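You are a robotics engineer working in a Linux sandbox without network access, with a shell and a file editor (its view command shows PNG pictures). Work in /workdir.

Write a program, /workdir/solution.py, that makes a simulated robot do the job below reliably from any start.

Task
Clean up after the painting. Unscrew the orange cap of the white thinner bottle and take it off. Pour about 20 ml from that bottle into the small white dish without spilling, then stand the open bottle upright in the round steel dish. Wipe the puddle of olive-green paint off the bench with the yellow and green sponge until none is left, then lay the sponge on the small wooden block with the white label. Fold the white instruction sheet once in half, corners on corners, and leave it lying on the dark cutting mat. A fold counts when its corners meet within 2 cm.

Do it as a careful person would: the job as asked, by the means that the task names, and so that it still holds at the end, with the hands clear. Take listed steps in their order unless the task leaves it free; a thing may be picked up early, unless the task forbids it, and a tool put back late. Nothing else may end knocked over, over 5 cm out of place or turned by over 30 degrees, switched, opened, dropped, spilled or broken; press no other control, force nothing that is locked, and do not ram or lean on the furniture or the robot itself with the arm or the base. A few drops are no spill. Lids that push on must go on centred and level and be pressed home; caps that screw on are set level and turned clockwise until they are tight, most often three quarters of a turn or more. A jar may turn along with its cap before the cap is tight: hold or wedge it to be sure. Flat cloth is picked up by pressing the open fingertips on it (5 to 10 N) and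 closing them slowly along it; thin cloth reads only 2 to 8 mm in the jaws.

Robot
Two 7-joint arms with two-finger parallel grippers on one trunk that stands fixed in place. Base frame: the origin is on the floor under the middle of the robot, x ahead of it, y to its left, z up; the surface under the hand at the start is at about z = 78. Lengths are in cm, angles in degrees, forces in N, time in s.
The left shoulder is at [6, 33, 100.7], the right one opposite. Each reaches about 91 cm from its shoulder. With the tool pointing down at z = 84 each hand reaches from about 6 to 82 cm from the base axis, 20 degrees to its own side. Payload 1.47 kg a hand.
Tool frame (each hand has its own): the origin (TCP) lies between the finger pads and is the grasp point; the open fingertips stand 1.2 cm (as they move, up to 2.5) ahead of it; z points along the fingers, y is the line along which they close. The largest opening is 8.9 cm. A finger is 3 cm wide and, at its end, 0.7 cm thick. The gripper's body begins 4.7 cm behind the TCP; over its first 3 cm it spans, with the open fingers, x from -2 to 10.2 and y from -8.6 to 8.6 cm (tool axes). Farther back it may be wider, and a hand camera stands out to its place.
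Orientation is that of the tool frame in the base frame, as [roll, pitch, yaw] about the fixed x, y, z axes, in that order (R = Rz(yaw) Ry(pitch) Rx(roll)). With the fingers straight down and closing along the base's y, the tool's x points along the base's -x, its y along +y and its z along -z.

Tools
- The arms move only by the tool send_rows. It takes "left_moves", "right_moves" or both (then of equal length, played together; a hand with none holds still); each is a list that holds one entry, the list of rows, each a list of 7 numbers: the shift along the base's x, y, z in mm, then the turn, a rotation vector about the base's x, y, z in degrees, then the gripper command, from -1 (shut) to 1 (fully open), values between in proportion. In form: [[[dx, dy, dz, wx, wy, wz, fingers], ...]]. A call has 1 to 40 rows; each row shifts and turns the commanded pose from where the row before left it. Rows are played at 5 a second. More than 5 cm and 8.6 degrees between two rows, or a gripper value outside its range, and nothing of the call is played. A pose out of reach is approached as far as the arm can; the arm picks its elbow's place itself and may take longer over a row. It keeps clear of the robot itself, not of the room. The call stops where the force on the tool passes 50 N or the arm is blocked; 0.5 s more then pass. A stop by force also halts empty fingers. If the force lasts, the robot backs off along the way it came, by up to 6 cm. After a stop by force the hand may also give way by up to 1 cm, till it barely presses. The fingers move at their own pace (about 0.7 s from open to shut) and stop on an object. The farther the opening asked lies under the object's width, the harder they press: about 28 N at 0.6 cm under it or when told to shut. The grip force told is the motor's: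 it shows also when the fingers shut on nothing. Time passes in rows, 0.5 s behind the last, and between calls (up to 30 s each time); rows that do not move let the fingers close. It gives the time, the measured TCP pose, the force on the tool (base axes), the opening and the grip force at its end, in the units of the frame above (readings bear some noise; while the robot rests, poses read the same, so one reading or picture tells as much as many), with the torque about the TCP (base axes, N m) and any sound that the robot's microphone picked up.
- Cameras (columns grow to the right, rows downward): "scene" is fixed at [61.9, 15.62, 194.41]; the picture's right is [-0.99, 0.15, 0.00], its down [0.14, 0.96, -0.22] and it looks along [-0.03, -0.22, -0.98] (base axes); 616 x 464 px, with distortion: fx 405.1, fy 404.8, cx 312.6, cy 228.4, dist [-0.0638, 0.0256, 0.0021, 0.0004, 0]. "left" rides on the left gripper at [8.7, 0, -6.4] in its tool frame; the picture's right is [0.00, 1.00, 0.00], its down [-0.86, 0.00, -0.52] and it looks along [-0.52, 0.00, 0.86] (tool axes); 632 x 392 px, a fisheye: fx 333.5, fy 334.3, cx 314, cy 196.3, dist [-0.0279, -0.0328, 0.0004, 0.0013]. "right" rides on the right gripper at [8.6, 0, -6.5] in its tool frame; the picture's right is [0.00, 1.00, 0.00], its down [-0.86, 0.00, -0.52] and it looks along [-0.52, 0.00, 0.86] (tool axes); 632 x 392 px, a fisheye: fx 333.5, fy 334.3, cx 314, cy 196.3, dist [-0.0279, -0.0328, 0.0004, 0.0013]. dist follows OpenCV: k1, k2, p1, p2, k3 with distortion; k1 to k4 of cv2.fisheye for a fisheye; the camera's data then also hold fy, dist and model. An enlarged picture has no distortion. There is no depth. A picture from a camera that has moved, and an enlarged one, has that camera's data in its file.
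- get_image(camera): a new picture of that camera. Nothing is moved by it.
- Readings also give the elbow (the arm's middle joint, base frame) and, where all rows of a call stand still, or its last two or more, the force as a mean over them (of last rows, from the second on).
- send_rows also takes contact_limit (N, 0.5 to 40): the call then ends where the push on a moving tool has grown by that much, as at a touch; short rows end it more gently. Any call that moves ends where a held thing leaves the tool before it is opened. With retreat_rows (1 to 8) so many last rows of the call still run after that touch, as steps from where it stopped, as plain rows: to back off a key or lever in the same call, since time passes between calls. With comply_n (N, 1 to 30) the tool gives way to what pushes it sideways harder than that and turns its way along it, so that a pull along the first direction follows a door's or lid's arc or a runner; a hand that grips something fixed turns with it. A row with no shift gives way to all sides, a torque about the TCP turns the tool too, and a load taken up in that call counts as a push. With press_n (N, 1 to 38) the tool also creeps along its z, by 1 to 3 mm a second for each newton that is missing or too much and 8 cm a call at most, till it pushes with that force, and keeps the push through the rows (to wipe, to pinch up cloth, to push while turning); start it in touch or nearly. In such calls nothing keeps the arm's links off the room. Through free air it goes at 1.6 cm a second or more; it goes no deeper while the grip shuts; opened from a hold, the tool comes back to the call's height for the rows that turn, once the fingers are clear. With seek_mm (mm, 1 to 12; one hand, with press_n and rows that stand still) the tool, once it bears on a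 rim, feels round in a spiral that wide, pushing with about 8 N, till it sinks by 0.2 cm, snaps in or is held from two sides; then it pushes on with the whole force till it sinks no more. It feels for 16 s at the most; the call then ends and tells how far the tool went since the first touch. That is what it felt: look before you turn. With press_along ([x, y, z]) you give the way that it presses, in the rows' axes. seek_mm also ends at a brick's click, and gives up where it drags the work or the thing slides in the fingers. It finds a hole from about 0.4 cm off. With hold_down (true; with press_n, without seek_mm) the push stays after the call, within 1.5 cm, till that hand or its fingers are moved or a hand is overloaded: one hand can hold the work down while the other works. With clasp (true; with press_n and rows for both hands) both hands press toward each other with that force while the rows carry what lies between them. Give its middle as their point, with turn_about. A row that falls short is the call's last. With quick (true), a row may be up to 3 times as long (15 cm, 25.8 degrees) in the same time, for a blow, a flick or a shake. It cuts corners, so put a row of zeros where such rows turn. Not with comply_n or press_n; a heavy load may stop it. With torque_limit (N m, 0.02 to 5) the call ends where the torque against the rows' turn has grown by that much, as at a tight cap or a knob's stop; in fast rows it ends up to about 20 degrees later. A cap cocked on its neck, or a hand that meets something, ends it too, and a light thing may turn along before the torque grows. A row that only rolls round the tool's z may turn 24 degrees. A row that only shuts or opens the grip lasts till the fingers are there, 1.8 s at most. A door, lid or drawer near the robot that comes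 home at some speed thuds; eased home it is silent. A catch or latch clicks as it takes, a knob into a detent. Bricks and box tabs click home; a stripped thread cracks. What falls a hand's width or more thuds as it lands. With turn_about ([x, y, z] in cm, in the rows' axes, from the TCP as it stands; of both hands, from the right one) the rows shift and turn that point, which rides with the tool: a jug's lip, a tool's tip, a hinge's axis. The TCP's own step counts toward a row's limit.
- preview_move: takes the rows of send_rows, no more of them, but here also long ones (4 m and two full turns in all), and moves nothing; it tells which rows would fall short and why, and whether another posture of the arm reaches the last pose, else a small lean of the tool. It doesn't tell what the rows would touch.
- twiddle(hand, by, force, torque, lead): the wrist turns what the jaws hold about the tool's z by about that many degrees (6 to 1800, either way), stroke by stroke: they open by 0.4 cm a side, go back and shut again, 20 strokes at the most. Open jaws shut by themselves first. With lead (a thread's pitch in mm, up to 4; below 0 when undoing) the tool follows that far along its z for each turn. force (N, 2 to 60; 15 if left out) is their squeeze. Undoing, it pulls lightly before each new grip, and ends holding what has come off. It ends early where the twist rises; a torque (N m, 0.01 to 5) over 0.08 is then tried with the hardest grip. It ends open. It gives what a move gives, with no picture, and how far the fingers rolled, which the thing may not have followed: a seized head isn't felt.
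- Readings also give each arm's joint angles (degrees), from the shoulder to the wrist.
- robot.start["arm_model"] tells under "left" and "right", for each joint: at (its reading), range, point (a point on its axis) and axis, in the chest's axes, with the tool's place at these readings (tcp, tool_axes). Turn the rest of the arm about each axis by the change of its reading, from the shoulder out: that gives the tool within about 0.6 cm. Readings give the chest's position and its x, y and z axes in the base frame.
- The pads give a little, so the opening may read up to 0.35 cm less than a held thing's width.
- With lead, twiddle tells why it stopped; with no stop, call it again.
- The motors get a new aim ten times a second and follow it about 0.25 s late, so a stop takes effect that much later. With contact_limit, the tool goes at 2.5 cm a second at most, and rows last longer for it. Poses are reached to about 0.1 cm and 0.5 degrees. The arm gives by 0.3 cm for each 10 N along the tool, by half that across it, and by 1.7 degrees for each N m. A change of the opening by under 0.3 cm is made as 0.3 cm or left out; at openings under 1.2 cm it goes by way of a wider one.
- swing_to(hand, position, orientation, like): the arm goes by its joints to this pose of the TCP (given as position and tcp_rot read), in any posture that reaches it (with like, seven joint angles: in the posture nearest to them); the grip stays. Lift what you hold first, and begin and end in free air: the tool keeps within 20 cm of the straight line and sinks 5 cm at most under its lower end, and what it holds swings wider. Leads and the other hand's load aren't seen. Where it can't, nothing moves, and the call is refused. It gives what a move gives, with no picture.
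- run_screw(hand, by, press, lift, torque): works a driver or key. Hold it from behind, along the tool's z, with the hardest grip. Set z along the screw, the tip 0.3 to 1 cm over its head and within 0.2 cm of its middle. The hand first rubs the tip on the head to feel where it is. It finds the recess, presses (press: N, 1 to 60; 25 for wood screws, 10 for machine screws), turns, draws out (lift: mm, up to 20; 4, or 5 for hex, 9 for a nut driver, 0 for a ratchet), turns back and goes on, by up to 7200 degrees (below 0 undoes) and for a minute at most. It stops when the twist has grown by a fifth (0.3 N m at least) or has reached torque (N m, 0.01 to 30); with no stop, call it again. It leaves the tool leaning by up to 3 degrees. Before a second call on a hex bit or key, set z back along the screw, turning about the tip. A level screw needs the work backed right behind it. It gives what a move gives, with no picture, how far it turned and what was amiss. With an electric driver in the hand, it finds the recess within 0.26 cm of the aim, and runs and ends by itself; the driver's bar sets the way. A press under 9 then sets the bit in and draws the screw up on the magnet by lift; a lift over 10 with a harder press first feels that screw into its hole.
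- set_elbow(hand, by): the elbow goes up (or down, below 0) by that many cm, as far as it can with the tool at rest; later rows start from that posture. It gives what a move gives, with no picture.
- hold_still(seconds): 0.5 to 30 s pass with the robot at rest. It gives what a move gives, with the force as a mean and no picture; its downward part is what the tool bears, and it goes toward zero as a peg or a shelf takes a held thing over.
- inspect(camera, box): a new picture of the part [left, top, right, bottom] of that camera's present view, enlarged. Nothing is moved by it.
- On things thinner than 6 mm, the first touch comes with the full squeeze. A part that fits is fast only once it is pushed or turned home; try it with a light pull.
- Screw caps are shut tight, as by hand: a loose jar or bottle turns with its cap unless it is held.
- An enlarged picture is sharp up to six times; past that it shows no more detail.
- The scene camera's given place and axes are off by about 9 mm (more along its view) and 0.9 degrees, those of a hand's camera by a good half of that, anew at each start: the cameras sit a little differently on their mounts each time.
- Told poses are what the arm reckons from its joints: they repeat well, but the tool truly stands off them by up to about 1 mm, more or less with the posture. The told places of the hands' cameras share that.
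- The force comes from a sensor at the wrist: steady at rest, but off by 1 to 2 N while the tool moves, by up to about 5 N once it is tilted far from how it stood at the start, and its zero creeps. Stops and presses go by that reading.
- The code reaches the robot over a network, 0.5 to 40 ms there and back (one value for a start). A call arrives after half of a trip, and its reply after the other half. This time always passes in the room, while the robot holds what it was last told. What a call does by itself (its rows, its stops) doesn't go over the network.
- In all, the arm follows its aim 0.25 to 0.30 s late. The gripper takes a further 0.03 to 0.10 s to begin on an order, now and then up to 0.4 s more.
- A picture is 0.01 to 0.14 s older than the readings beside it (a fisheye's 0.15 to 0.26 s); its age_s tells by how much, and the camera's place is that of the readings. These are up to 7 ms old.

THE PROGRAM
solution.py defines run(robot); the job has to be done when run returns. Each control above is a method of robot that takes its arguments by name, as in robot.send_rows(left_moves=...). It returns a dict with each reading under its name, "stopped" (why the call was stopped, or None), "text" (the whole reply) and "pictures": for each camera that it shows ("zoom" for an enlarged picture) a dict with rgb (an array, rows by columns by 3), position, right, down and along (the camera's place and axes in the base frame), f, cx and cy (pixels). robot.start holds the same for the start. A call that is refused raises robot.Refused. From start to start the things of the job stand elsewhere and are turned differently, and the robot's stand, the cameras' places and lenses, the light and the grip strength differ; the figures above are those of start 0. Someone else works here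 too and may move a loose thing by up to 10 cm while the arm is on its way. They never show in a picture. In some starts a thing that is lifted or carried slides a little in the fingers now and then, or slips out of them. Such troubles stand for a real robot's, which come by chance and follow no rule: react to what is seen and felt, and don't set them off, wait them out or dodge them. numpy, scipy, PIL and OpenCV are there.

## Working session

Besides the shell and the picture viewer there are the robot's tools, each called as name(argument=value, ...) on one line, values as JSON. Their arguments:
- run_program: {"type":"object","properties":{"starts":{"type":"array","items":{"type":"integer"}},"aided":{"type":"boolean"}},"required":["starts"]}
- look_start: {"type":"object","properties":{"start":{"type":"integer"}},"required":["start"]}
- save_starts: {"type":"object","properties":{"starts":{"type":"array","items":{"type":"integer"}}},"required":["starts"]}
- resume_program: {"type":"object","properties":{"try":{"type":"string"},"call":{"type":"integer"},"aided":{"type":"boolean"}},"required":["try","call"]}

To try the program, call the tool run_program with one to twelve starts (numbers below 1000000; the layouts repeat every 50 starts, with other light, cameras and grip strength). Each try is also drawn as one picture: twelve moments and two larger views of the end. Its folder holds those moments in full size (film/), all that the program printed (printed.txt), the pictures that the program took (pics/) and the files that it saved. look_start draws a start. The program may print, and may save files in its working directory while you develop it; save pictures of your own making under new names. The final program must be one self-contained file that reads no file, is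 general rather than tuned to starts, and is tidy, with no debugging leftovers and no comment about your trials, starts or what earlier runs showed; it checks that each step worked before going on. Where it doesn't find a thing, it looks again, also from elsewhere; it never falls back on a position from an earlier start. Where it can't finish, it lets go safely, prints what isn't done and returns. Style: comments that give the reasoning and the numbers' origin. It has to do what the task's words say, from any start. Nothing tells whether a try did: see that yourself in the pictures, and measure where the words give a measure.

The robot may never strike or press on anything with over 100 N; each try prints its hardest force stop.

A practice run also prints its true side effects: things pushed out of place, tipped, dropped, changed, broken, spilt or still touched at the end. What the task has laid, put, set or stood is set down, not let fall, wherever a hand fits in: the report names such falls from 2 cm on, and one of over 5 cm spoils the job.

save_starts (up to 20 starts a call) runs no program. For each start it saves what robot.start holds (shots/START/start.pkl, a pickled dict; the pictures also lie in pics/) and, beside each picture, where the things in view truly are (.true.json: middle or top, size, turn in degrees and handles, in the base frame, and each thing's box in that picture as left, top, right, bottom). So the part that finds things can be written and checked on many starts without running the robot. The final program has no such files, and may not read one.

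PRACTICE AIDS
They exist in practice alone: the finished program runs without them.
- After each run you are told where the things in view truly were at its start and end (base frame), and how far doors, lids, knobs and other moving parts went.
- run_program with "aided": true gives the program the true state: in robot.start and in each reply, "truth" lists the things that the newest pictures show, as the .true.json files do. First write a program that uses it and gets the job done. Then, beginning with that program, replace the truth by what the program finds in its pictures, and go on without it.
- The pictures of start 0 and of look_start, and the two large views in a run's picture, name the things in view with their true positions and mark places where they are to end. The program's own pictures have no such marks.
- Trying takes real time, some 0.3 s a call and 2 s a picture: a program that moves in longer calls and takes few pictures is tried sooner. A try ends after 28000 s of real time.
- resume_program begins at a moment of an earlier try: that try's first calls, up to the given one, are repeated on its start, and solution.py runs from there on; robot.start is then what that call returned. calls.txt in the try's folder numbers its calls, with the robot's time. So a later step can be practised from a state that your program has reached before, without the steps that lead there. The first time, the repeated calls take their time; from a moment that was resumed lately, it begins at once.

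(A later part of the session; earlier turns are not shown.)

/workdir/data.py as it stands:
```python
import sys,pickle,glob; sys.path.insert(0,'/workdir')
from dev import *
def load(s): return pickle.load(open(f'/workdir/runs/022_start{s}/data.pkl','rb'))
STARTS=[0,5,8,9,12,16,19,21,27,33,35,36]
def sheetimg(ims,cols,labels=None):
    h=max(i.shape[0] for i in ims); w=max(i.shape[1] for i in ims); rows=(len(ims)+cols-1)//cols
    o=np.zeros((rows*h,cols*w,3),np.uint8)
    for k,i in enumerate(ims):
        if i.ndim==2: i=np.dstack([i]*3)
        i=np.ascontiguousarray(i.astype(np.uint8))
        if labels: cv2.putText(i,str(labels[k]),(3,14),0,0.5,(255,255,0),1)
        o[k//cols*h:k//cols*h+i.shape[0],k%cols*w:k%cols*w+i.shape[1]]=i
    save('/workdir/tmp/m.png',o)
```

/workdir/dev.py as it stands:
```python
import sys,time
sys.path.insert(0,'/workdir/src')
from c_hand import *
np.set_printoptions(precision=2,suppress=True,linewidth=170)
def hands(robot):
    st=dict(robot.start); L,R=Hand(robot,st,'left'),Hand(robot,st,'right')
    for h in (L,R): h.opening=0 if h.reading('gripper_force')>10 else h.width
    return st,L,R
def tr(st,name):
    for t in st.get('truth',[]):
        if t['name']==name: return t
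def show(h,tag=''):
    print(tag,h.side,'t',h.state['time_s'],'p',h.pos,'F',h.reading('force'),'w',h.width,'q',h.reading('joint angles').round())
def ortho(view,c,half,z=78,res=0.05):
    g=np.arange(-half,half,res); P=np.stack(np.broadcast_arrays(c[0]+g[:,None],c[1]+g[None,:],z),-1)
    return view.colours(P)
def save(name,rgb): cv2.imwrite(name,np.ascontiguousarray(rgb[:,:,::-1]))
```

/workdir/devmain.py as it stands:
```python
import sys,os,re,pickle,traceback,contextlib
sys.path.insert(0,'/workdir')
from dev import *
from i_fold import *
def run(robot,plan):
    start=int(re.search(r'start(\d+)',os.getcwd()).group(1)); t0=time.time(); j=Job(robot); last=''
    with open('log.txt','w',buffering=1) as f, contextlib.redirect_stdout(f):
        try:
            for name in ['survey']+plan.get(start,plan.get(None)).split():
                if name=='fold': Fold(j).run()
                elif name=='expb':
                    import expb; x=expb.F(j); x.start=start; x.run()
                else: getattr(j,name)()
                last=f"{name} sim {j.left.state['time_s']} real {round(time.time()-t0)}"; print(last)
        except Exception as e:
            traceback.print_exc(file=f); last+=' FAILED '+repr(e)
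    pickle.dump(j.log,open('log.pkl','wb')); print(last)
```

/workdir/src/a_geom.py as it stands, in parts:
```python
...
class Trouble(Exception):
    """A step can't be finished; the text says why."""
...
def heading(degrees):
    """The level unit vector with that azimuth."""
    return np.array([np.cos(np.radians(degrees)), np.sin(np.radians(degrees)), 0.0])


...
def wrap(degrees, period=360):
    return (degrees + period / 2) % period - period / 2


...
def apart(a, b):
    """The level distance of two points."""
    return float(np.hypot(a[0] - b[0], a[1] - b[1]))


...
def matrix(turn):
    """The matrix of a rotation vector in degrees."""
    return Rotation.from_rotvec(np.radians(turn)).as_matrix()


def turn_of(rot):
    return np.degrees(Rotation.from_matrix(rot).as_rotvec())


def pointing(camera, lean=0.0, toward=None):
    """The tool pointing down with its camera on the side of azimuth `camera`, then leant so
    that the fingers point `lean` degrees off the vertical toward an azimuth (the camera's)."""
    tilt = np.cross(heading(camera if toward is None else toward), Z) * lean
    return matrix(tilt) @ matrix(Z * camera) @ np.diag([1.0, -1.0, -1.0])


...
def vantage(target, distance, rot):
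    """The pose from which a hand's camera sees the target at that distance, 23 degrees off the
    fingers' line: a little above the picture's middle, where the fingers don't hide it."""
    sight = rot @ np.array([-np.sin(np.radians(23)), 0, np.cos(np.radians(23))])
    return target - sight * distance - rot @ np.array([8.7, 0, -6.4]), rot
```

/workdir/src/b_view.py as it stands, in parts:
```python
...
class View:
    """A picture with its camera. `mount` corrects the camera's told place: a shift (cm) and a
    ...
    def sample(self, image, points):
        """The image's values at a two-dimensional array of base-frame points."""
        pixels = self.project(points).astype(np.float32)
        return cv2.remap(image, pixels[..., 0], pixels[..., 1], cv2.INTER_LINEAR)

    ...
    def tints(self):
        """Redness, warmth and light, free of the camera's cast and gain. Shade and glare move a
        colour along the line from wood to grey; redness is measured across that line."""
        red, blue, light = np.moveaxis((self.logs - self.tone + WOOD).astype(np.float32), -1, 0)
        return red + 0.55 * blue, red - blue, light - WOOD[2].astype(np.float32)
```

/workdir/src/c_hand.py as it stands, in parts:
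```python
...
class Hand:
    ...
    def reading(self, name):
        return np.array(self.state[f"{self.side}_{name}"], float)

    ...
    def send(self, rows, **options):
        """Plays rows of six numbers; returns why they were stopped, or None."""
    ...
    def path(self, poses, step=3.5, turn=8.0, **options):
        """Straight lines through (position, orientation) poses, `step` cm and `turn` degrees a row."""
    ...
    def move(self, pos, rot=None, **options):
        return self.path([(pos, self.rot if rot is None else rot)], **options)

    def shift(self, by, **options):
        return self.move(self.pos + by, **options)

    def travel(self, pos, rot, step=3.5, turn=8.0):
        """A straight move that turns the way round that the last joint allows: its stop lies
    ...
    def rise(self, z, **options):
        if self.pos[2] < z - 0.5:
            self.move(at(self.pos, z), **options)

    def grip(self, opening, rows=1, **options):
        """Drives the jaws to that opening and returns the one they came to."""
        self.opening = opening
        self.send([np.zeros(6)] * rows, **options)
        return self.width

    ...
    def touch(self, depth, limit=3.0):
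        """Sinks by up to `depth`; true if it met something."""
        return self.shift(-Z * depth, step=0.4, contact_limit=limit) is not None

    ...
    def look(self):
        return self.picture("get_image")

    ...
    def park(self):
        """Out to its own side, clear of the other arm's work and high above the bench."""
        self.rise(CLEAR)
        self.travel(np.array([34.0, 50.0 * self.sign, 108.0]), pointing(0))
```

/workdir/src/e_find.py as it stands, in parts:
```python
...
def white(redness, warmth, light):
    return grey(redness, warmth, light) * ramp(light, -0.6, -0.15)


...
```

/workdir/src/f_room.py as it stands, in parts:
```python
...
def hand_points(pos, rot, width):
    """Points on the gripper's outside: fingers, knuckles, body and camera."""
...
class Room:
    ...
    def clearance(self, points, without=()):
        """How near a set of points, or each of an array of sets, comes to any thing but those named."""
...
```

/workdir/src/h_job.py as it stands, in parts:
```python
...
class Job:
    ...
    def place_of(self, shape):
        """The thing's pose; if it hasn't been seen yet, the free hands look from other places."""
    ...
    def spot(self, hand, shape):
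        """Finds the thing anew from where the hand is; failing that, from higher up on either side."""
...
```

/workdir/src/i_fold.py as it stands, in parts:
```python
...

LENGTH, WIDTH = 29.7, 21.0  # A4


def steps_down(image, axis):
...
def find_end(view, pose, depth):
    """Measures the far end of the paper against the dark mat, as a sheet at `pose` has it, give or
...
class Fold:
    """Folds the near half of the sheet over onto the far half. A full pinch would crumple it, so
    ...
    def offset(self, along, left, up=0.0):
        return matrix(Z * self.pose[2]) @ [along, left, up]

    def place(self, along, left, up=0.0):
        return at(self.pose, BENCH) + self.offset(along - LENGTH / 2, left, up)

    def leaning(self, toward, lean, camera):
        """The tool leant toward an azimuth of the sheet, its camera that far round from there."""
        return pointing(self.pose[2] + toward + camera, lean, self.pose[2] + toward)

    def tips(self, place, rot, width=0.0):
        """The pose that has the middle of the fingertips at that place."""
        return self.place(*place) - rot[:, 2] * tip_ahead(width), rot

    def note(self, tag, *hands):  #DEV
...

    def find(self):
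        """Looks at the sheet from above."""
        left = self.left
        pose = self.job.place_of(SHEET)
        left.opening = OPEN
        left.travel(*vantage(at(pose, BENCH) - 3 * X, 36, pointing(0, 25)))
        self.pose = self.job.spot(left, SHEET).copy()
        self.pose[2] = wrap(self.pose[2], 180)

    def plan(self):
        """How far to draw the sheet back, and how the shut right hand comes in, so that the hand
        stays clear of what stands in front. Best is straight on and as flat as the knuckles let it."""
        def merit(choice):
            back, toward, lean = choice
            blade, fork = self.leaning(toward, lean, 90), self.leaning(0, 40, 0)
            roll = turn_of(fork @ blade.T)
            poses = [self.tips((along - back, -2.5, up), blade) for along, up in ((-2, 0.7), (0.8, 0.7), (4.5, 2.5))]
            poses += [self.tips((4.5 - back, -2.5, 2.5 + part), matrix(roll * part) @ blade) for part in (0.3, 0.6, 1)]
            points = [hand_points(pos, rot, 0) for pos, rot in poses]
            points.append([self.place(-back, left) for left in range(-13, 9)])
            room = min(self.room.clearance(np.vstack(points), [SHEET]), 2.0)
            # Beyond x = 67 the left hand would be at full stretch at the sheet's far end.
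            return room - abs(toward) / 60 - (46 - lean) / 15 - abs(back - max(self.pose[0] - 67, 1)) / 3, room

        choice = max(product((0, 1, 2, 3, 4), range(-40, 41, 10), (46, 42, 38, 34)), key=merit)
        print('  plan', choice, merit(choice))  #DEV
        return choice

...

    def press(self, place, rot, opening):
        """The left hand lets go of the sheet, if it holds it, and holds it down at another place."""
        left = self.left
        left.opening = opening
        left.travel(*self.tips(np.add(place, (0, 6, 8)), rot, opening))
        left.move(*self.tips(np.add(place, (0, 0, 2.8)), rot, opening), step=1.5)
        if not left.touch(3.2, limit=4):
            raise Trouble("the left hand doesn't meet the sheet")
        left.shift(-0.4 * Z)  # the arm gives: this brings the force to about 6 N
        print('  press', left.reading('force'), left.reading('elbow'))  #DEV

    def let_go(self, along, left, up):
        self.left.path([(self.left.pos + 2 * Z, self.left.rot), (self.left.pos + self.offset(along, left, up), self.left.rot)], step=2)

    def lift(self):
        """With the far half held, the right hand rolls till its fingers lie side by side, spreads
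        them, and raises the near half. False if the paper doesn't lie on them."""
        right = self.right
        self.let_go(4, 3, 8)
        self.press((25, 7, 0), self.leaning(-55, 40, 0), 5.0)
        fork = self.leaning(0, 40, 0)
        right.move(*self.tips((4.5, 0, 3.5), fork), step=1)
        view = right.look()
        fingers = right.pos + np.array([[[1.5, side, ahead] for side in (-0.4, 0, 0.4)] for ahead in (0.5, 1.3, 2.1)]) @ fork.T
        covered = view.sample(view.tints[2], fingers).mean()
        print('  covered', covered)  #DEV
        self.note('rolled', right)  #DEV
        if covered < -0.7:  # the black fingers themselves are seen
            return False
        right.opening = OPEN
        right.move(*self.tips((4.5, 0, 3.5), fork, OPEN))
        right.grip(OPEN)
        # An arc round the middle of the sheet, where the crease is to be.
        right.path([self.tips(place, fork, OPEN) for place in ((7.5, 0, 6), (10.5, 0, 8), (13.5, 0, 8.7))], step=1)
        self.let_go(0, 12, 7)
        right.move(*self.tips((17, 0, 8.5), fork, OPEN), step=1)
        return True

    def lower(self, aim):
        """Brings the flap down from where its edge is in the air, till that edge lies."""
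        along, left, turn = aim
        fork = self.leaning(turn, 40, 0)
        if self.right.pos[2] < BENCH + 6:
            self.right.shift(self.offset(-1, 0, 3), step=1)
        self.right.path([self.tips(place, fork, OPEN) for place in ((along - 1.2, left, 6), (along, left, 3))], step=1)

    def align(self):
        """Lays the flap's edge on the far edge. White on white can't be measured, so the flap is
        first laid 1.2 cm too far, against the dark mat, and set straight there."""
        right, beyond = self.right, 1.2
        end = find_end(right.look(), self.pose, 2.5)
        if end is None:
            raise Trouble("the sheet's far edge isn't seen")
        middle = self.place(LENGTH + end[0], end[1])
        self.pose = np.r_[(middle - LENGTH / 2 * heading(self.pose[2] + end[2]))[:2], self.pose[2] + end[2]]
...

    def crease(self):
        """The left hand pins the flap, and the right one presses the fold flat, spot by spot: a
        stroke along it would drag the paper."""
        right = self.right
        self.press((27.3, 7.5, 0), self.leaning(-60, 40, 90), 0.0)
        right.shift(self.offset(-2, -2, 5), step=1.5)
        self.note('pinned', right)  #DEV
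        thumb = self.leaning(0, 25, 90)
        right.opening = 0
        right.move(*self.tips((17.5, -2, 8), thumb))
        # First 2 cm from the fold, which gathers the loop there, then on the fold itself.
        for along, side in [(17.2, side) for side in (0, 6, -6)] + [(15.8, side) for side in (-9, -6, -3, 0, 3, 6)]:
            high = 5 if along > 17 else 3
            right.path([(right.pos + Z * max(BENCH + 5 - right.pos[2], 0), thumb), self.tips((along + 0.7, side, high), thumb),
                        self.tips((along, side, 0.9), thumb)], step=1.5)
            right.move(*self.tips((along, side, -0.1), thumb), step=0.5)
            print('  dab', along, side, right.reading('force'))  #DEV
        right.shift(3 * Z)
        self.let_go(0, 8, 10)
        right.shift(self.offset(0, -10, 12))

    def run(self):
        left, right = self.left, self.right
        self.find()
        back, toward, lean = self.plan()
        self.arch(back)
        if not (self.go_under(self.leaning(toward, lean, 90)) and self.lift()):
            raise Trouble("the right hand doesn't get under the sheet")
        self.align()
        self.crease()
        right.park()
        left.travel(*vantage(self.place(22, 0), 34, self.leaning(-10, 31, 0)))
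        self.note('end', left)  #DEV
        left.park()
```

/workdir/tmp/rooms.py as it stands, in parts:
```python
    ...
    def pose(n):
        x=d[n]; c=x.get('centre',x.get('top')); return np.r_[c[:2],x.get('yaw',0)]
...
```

```bash
cd /workdir; grep dab runs/030_start20/log.txt | cut -c1-60 | tr '\n' '|'; python - <<'EOF'
import re
p='/workdir/src/i_fold.py'; s=open(p).read()
a=s.index('    def plan(self):'); b=s.index('    def press(self, place')
s=s[:a]+'''    def plan(self, aside):
        """How far to draw the sheet back, and how the shut right hand comes in, so that the hand
        stays clear of what stands in front. Best is straight on and as flat as the knuckles let it."""
        # Beyond x = 67 the hands would be at full stretch at the sheet's far end.
        wanted = round(max(self.pose[0] - 67, 1 if aside else 0))

        def merit(choice):
            back, toward, lean = choice
            blade, fork = self.leaning(toward, lean, 90), self.leaning(0, 40, 0)
            roll = turn_of(fork @ blade.T)
            poses = [self.tips((along - back, -aside, up), blade) for along, up in ((-2, 0.7), (0.8, 0.7), (4.5, 2.5))]
            poses += [self.tips((4.5 - back, -aside, 2.5 + part), matrix(roll * part) @ blade) for part in (0.3, 0.6, 1)]
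            points = [hand_points(pos, rot, 0) for pos, rot in poses]
            points.append([self.place(-back, left - aside) for left in range(-10, 11)])
            room = min(self.room.clearance(np.vstack(points), [SHEET]), 2.0)
            return room - abs(toward) / 60 - (46 - lean) / 15 - abs(back - wanted) / 3

        choice = max(product(range(max(wanted - 3, 0), wanted + 2), range(-40, 41, 10), (46, 42, 38, 34)), key=merit)
        print('  plan', choice, merit(choice))  #DEV
        return choice

    def arch(self, back, aside):
        """The left fingertips press on the sheet, draw it clear of the model parts beside and behind
        it, and close by 1.6 cm. That far from the edge the arch is wide there, and springs back flat."""
        left = self.left
        rot = self.leaning(0, 10, 0)
        left.move(*self.tips((11, 0, 1.5), rot, OPEN))
        unloaded = left.reading("moment")
        if not left.touch(3):
            raise Trouble("the left hand doesn't meet the sheet")
        drag = self.offset(-back, -aside)
        left.shift(drag, step=0.5, press_n=3)
        self.pose = self.pose + drag
        self.room.poses[SHEET] = self.pose.copy()
        for _ in range(6):
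            # Both fingertips have to bear: the torque tells how far off the middle the force acts.
            left.grip(OPEN, rows=3, press_n=8)
            axis = left.rot[:, 0]
            off = -100 * (left.reading("moment") - unloaded) @ axis / max(left.reading("force")[2], 1)
            if abs(off) < 1.5:
                break
            left.send([np.r_[0, 0, 0, axis * -0.8 * np.clip(off / 4.8, -1, 1)]], press_n=8)
        left.grip(7.3, rows=5, press_n=8)

    def mouth(self, view):
        """Where the near edge stands highest over a finger's width, and how high."""
        sides, ups = np.arange(-4, 4.1, 0.25), np.arange(0.2, 3, 0.05)
        seen = view.sample(white(*view.tints), np.array([[self.place(0.4, side, up) for side in sides] for up in ups]))
        edge = ndimage.minimum_filter1d(seen, 7, 0, origin=-3) > 0.5  # glints on the bench are smaller
        heights = ndimage.median_filter(np.where(edge.any(0), ups[edge.argmax(0)], ups[-1]), 3)
        room = np.minimum(ndimage.minimum_filter1d(heights, 13), 2.2) - 0.05 * np.abs(sides)
        best = 6 + np.argmax(room[6:-6])
        print('  mouth', heights[::4], sides[best], room[best])  #DEV
        return sides[best], room[best]

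    def go_under(self, blade):
        """The shut right fingers go in under the arch."""
        left, right = self.left, self.right
        right.opening = 0
        right.travel(*self.tips((-6, 0, 18), blade))
        right.path([self.tips(place, blade) for place in ((-2.5, 0, 7), (-2, 0, 0.7))], step=2)
        side, height = self.mouth(right.look())
        while height < 1.55:  # their upper edge is 1.2 cm above the bench
            if left.opening < 6:
                raise Trouble("the sheet doesn't arch")
            left.grip(left.opening - 0.7, rows=4, press_n=8)
            side, height = self.mouth(right.look())
        self.note('arch', right)  #DEV
        right.path([self.tips(place, blade) for place in ((-1.7, side, 0.7), (0.8, side, 0.7), (2.0, side, 1.2))], step=0.7)
        left.grip(OPEN, rows=3, press_n=5)
        right.move(*self.tips((4.5, 0, 2.5), blade), step=0.7)

'''+s[b:]
a=s.index('    def lift(self):'); b=s.index('    def crease(self):')
s=s[:a]+'''    def lift(self):
        """With the far half held, the right hand rolls till its fingers lie side by side, spreads
        them, and turns the near half over."""
        right = self.right
        self.let_go(4, 3, 8)
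        self.press((25, 7, 0), self.leaning(-55, 40, 0), 5.0)
        fork = self.leaning(0, 40, 0)
        right.move(*self.tips((4.5, 0, 3.5), fork), step=1)
        view = right.look()
        fingers = right.pos + np.array([[[1.5, side, ahead] for side in (-0.4, 0, 0.4)] for ahead in (0.5, 1.3, 2.1)]) @ fork.T
        covered = view.sample(view.tints[2], fingers).mean()
        print('  covered', covered)  #DEV
        self.note('rolled', right)  #DEV
        if covered < -0.7:  # the black fingers themselves are seen
            raise Trouble("the sheet doesn't lie on the right hand")
        right.opening = OPEN
        right.move(*self.tips((4.5, 0, 3.5), fork, OPEN))
        right.grip(OPEN)
        # An arc round the middle of the sheet, where the crease is to be.
        right.path([self.tips(place, fork, OPEN) for place in ARC], step=1)
        self.note('top', right)  #DEV
        self.let_go(0, 12, 7)
        right.move(*self.tips((17, 0, 8.5), fork, OPEN), step=1)

    def align(self):
        """Lays the flap's edge on the far edge. White on white can't be measured, so the flap is
        first drawn too far, till its edge shows against the dark mat."""
        right = self.right
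        end = find_end(right.look(), self.pose, 2.5)
        if end is None:
            raise Trouble("the sheet's far edge isn't seen")
        middle = self.place(LENGTH + end[0], end[1])
        self.pose = np.r_[(middle - LENGTH / 2 * heading(self.pose[2] + end[2]))[:2], self.pose[2] + end[2]]
        print('  far end', end)  #DEV
        self.note('up', right)  #DEV
        # At this height the fingers' lower edges are 0.6 cm over the mat. The flap springs against
        # them and goes along; any higher it would slip, any lower the whole sheet would go.
        fork, low = self.leaning(0, 40, 0), 1.85
        right.path([self.tips(place, fork, OPEN) for place in ((19, 0, 6.5), (20, 0, 4.5), (20.5, 0, low))], step=1)
        self.note('down', right)  #DEV
        for along in np.arange(26, 29.7, 1.2):  # the flap reaches 2 to 5 cm past the fingertips
            right.move(*self.tips((along, 0, low), fork, OPEN), step=1)
            end = find_end(right.look(), self.pose, 0.7)
            print('  flap', along, end)  #DEV
            self.note('laid', right)  #DEV
            if end is not None and end[0] - abs(np.radians(end[2])) * WIDTH / 2 > 0.35:
                break
        else:
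            raise Trouble("the flap doesn't come over")
        # Creasing lets out another 0.3 cm of it.
        right.move(*self.tips((along - end[0] - 0.3, -end[1], low), self.leaning(-end[2], 40, 0), OPEN), step=0.5)
        self.note('final', right)  #DEV
        if not right.touch(3):
            raise Trouble("the right hand doesn't meet the flap")

'''+s[b:]
a=s.index('    def run(self):')
s=s[:a]+'''    def mismatch(self):
        """How far apart the corners are, from the folded sheet's outline: a flap that is short,
        long or askew leaves it longer by half as much. None if no folded sheet is seen."""
        left = self.left
        left.opening = OPEN
        left.travel(*vantage(self.place(22, 0), 34, self.leaning(-10, 31, 0)))
        view = left.look()
        self.note('end', left)  #DEV
        far = find_end(view, self.pose, 3)
        near = find_end(view, np.r_[self.place(LENGTH, 0)[:2], self.pose[2] + 180], 3)
        print('  ends', far, near)  #DEV
        if far is None or near is None:
            return None
        return 2 * abs(far[0] + near[0] + 0.1) + np.radians(abs(far[2] - near[2])) * WIDTH

    def back_out(self):
        """Both hands leave the sheet, which lies down flat again as long as it has no crease."""
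        left, right = self.left, self.right
        if right.pos[2] < CLEAR:
            along = (right.pos - self.place(0, 0)) @ heading(self.pose[2])
            right.shift(self.offset(-5, 0, 4) if along < 8 else self.offset(0, 0, 10), step=1.5)
        left.shift(2 * Z)
        left.rise(CLEAR)
        right.park()

    def run(self):
        left, right = self.left, self.right
        for attempt in range(4):
            self.find()
            aside = 0 if attempt else 2.5
            back, toward, lean = self.plan(aside)
            try:
                self.arch(back, aside)
                self.go_under(self.leaning(toward, lean, 90))
                self.lift()
                self.align()
                break
            except Trouble as trouble:
                print('  RETRY', trouble)  #DEV
                self.back_out()
                if attempt == 3:
                    raise trouble
        for _ in range(2):
            self.crease()
            right.park()
            gap = self.mismatch()
            print('  mismatch', gap)  #DEV
            if gap is not None and gap < 2:
                return left.park()
        raise Trouble("the folded sheet's corners don't meet")
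'''
a=s.index('    def find(self):'); b=s.index('    def plan(self')
s=s[:a]+'''    def find(self):
        """Looks at the sheet from above, and once more with the left hand close over it."""
        left = self.left
        left.opening = OPEN
        left.travel(*vantage(at(self.job.place_of(SHEET), BENCH) - 3 * X, 36, pointing(0, 25)))
        for _ in range(3):
            seen = self.job.spot(left, SHEET)
            if self.pose is not None and apart(seen, self.pose) < 1 and apart(left.pos, self.place(11, 0)) < 3:
                return
            self.pose = np.r_[seen[:2], wrap(seen[2], 180)]
            left.travel(*self.tips((11, 0, 14), self.leaning(0, 10, 0), OPEN))

'''+s[b:]
s=s.replace('''LENGTH, WIDTH = 29.7, 21.0  # A4
''','''LENGTH, WIDTH = 29.7, 21.0  # A4
ARC = ((7.5, 0, 6), (10.5, 0, 8), (13.5, 0, 8.7))
''')
open(p,'w').write(s)
EOF
python tmp/mouth.py >/dev/null; cat > tmp/mouth.py <<'EOF'
import sys,glob; sys.path.insert(0,'/workdir')
from data import *
from i_fold import *
class J: left=right=room=None
np.set_printoptions(precision=1,suppress=True,linewidth=200)
for d in sorted(glob.glob('/workdir/runs/0[23]*_start*')):
    if int(d.split('/')[-1][:3])<28: continue
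    for e in pickle.load(open(d+'/log.pkl','rb')):
        f=Fold(J); f.pose=e[3]
        if e[0]=='arch' and 'right' in e[1]:
            print(d[-12:],end=''); f.mouth(View(*e[1]['right']))
        if e[0]=='end' and 'left' in e[1]:
            v=View(*e[1]['left']); far = find_end(v, f.pose, 3); near = find_end(v, np.r_[f.place(LENGTH, 0)[:2], f.pose[2] + 180], 3)
            print('END',far,near, None if far is None or near is None else 2 * abs(far[0] + near[0] + 0.1) + np.radians(abs(far[2] - near[2])) * WIDTH)
EOF
python tmp/mouth.py
```

```text
  dab 17.2 0 [-1.5 -0.6  6. ]|  dab 17.2 6 [-2.7 -0.3  5.9]|  dab 17.2 -6 [-1.9 -1.   6.9]|  dab 15.8 -9 [-2.  -1.4  5.4]|  dab 15.8 -6 [-1.8 -1.2  5.7]|  dab 15.8 -3 [-2.  -0.7  5.4]|  dab 15.8 0 [-1.2 -1.1  6.2]|  dab 15.8 3 [-2.6 -1.4  7.3]|  dab 15.8 6 [-1.5 -2.2  6.5]|/028_start13  mouth [1.3 1.1 1.8 2.3 2.6 2.6 2.1 1.3 0.6] 0.25 2.1875
/028_start19  mouth [1.8 1.4 1.9 2.3 2.5 2.4 1.9 1.1 0.5] 0.0 2.1499999999999995
s/028_start3  mouth [1.3 1.2 1.7 2.2 2.6 2.6 2.2 1.5 0.8] 0.5 2.1750000000000003
/028_start32  mouth [2.9 2.9 2.9 2.9 2.9 2.9 2.9 2.9 2.9] 0.0 2.2
/029_start20  mouth [1.7 1.4 1.5 2.1 2.5 2.5 2.1 1.4 0.6] 0.5 2.1249999999999996
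/029_start21  mouth [1.7 1.5 2.2 2.5 2.6 2.3 1.6 0.8 0.3] -0.5 2.175
/029_start33  mouth [0.2 0.3 0.7 1.2 1.5 1.7 1.6 1.3 0.9] 1.25 1.3874999999999997
/029_start38  mouth [1.2 1.8 2.3 2.6 2.7 2.3 1.7 0.9 0.3] -0.25 2.1874999999999996
/030_start20  mouth [1.8 1.5 1.8 2.3 2.5 2.5 2.  1.2 0.4] 0.25 2.1874999999999996
  end 0.33 0.39 21.3
  end 0.44 0.45 21.25
END [-0.3  0.   3.5] [0.1 0.7 3.2] 0.3020799016081249
/030_start21  mouth [1.8 1.5 2.  2.5 2.6 2.5 1.9 1.1 0.4] 0.0 2.2
  end 0.06 0.25 21.95
  end 0.1 0.03 20.7
END None None None
/030_start22  mouth [1.3 1.5 2.  2.4 2.5 2.4 1.9 1.2 0.6] 0.0 2.1999999999999997
  end 0.29 0.31 21.15
  end 0.45 0.42 21.5
END [-0.4 -0.2 -0.4] [ 0.6 -0.  -1.7] 1.2799260101694576
/030_start38  mouth [0.6 1.3 1.9 2.5 2.6 2.4 1.6 0.7 0.2] -0.25 2.1374999999999993
  end 0.33 0.35 21.2
  end 0.41 0.38 21.4
END [-0.   0.2 -1.1] [-0.1 -0.3 -1.4] 0.13001273668322932
```

```bash
cd /workdir; python - <<'EOF'
p='/workdir/src/i_fold.py'; s=open(p).read()
a=s.index('    def find(self):'); b=s.index('    def plan(self')
s=s[:a]+'''    def find(self):
        """Ends with the left hand close over the sheet, which it has just seen there."""
        left = self.left
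        left.opening = OPEN
        for _ in range(4):
            pose = self.job.place_of(SHEET)
            self.pose = np.r_[pose[:2], wrap(pose[2], 180)]
            rot = self.leaning(0, 33, 0)  # the camera then looks straight down
            left.travel(*self.tips((11, 0, 22), rot, OPEN))
            left.move(*self.tips((11, 0, 14), rot, OPEN))
            seen = self.job.spot(left, SHEET)
            if apart(seen, pose) < 1.5 and abs(wrap(seen[2] - pose[2], 180)) < 5:
                self.pose = np.r_[seen[:2], wrap(seen[2], 180)]
                self.note('found', left)  #DEV
                return
        raise Trouble("the sheet doesn't stay in one place")

'''+s[b:]
s=s.replace("left.move(*self.tips((11, 0, 1.5), rot, OPEN))\n        unloaded","left.path([self.tips((11, 0, up), rot, OPEN) for up in (8, 1.5)])\n        unloaded")
open(p,'w').write(s)
p='/workdir/devmain.py'; s=open(p).read()
s=s.replace("if name=='fold': Fold(j).run()","""if name=='fold': Fold(j).run()
                elif name=='fold2':
                    import i_fold; i_fold.ARC=((6,0,3.8),(8.5,0,5.7),(11.3,0,7.3),(14,0,8)); Fold(j).run()""")
open(p,'w').write(s)
EOF
cat > solution.py <<'EOF'
import sys; sys.path.insert(0,'/workdir')
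import devmain
def run(robot): devmain.run(robot,{None:'fold',32:'fold2',2:'fold2',5:'fold2',10:'fold2'})
EOF
cat > tmp/fl.sh <<'EOF'
#!/bin/bash
# fl.sh RUN [exclude regex]
for d in /workdir/runs/$1_start*; do echo "== $(basename $d)"; grep -v -E "  found |calib|changed by as much|  dab|  press|  end 0|File |^    |Traceback|${2:-zzzz}" $d/log.txt | sed 's/np.float64//g; s/[][,]/ /g; s/\(\.[0-9][0-9]\)[0-9]*/\1/g; s/  */ /g' | cut -c1-150; done
EOF
chmod +x tmp/fl.sh
```

```text
(no output)
```

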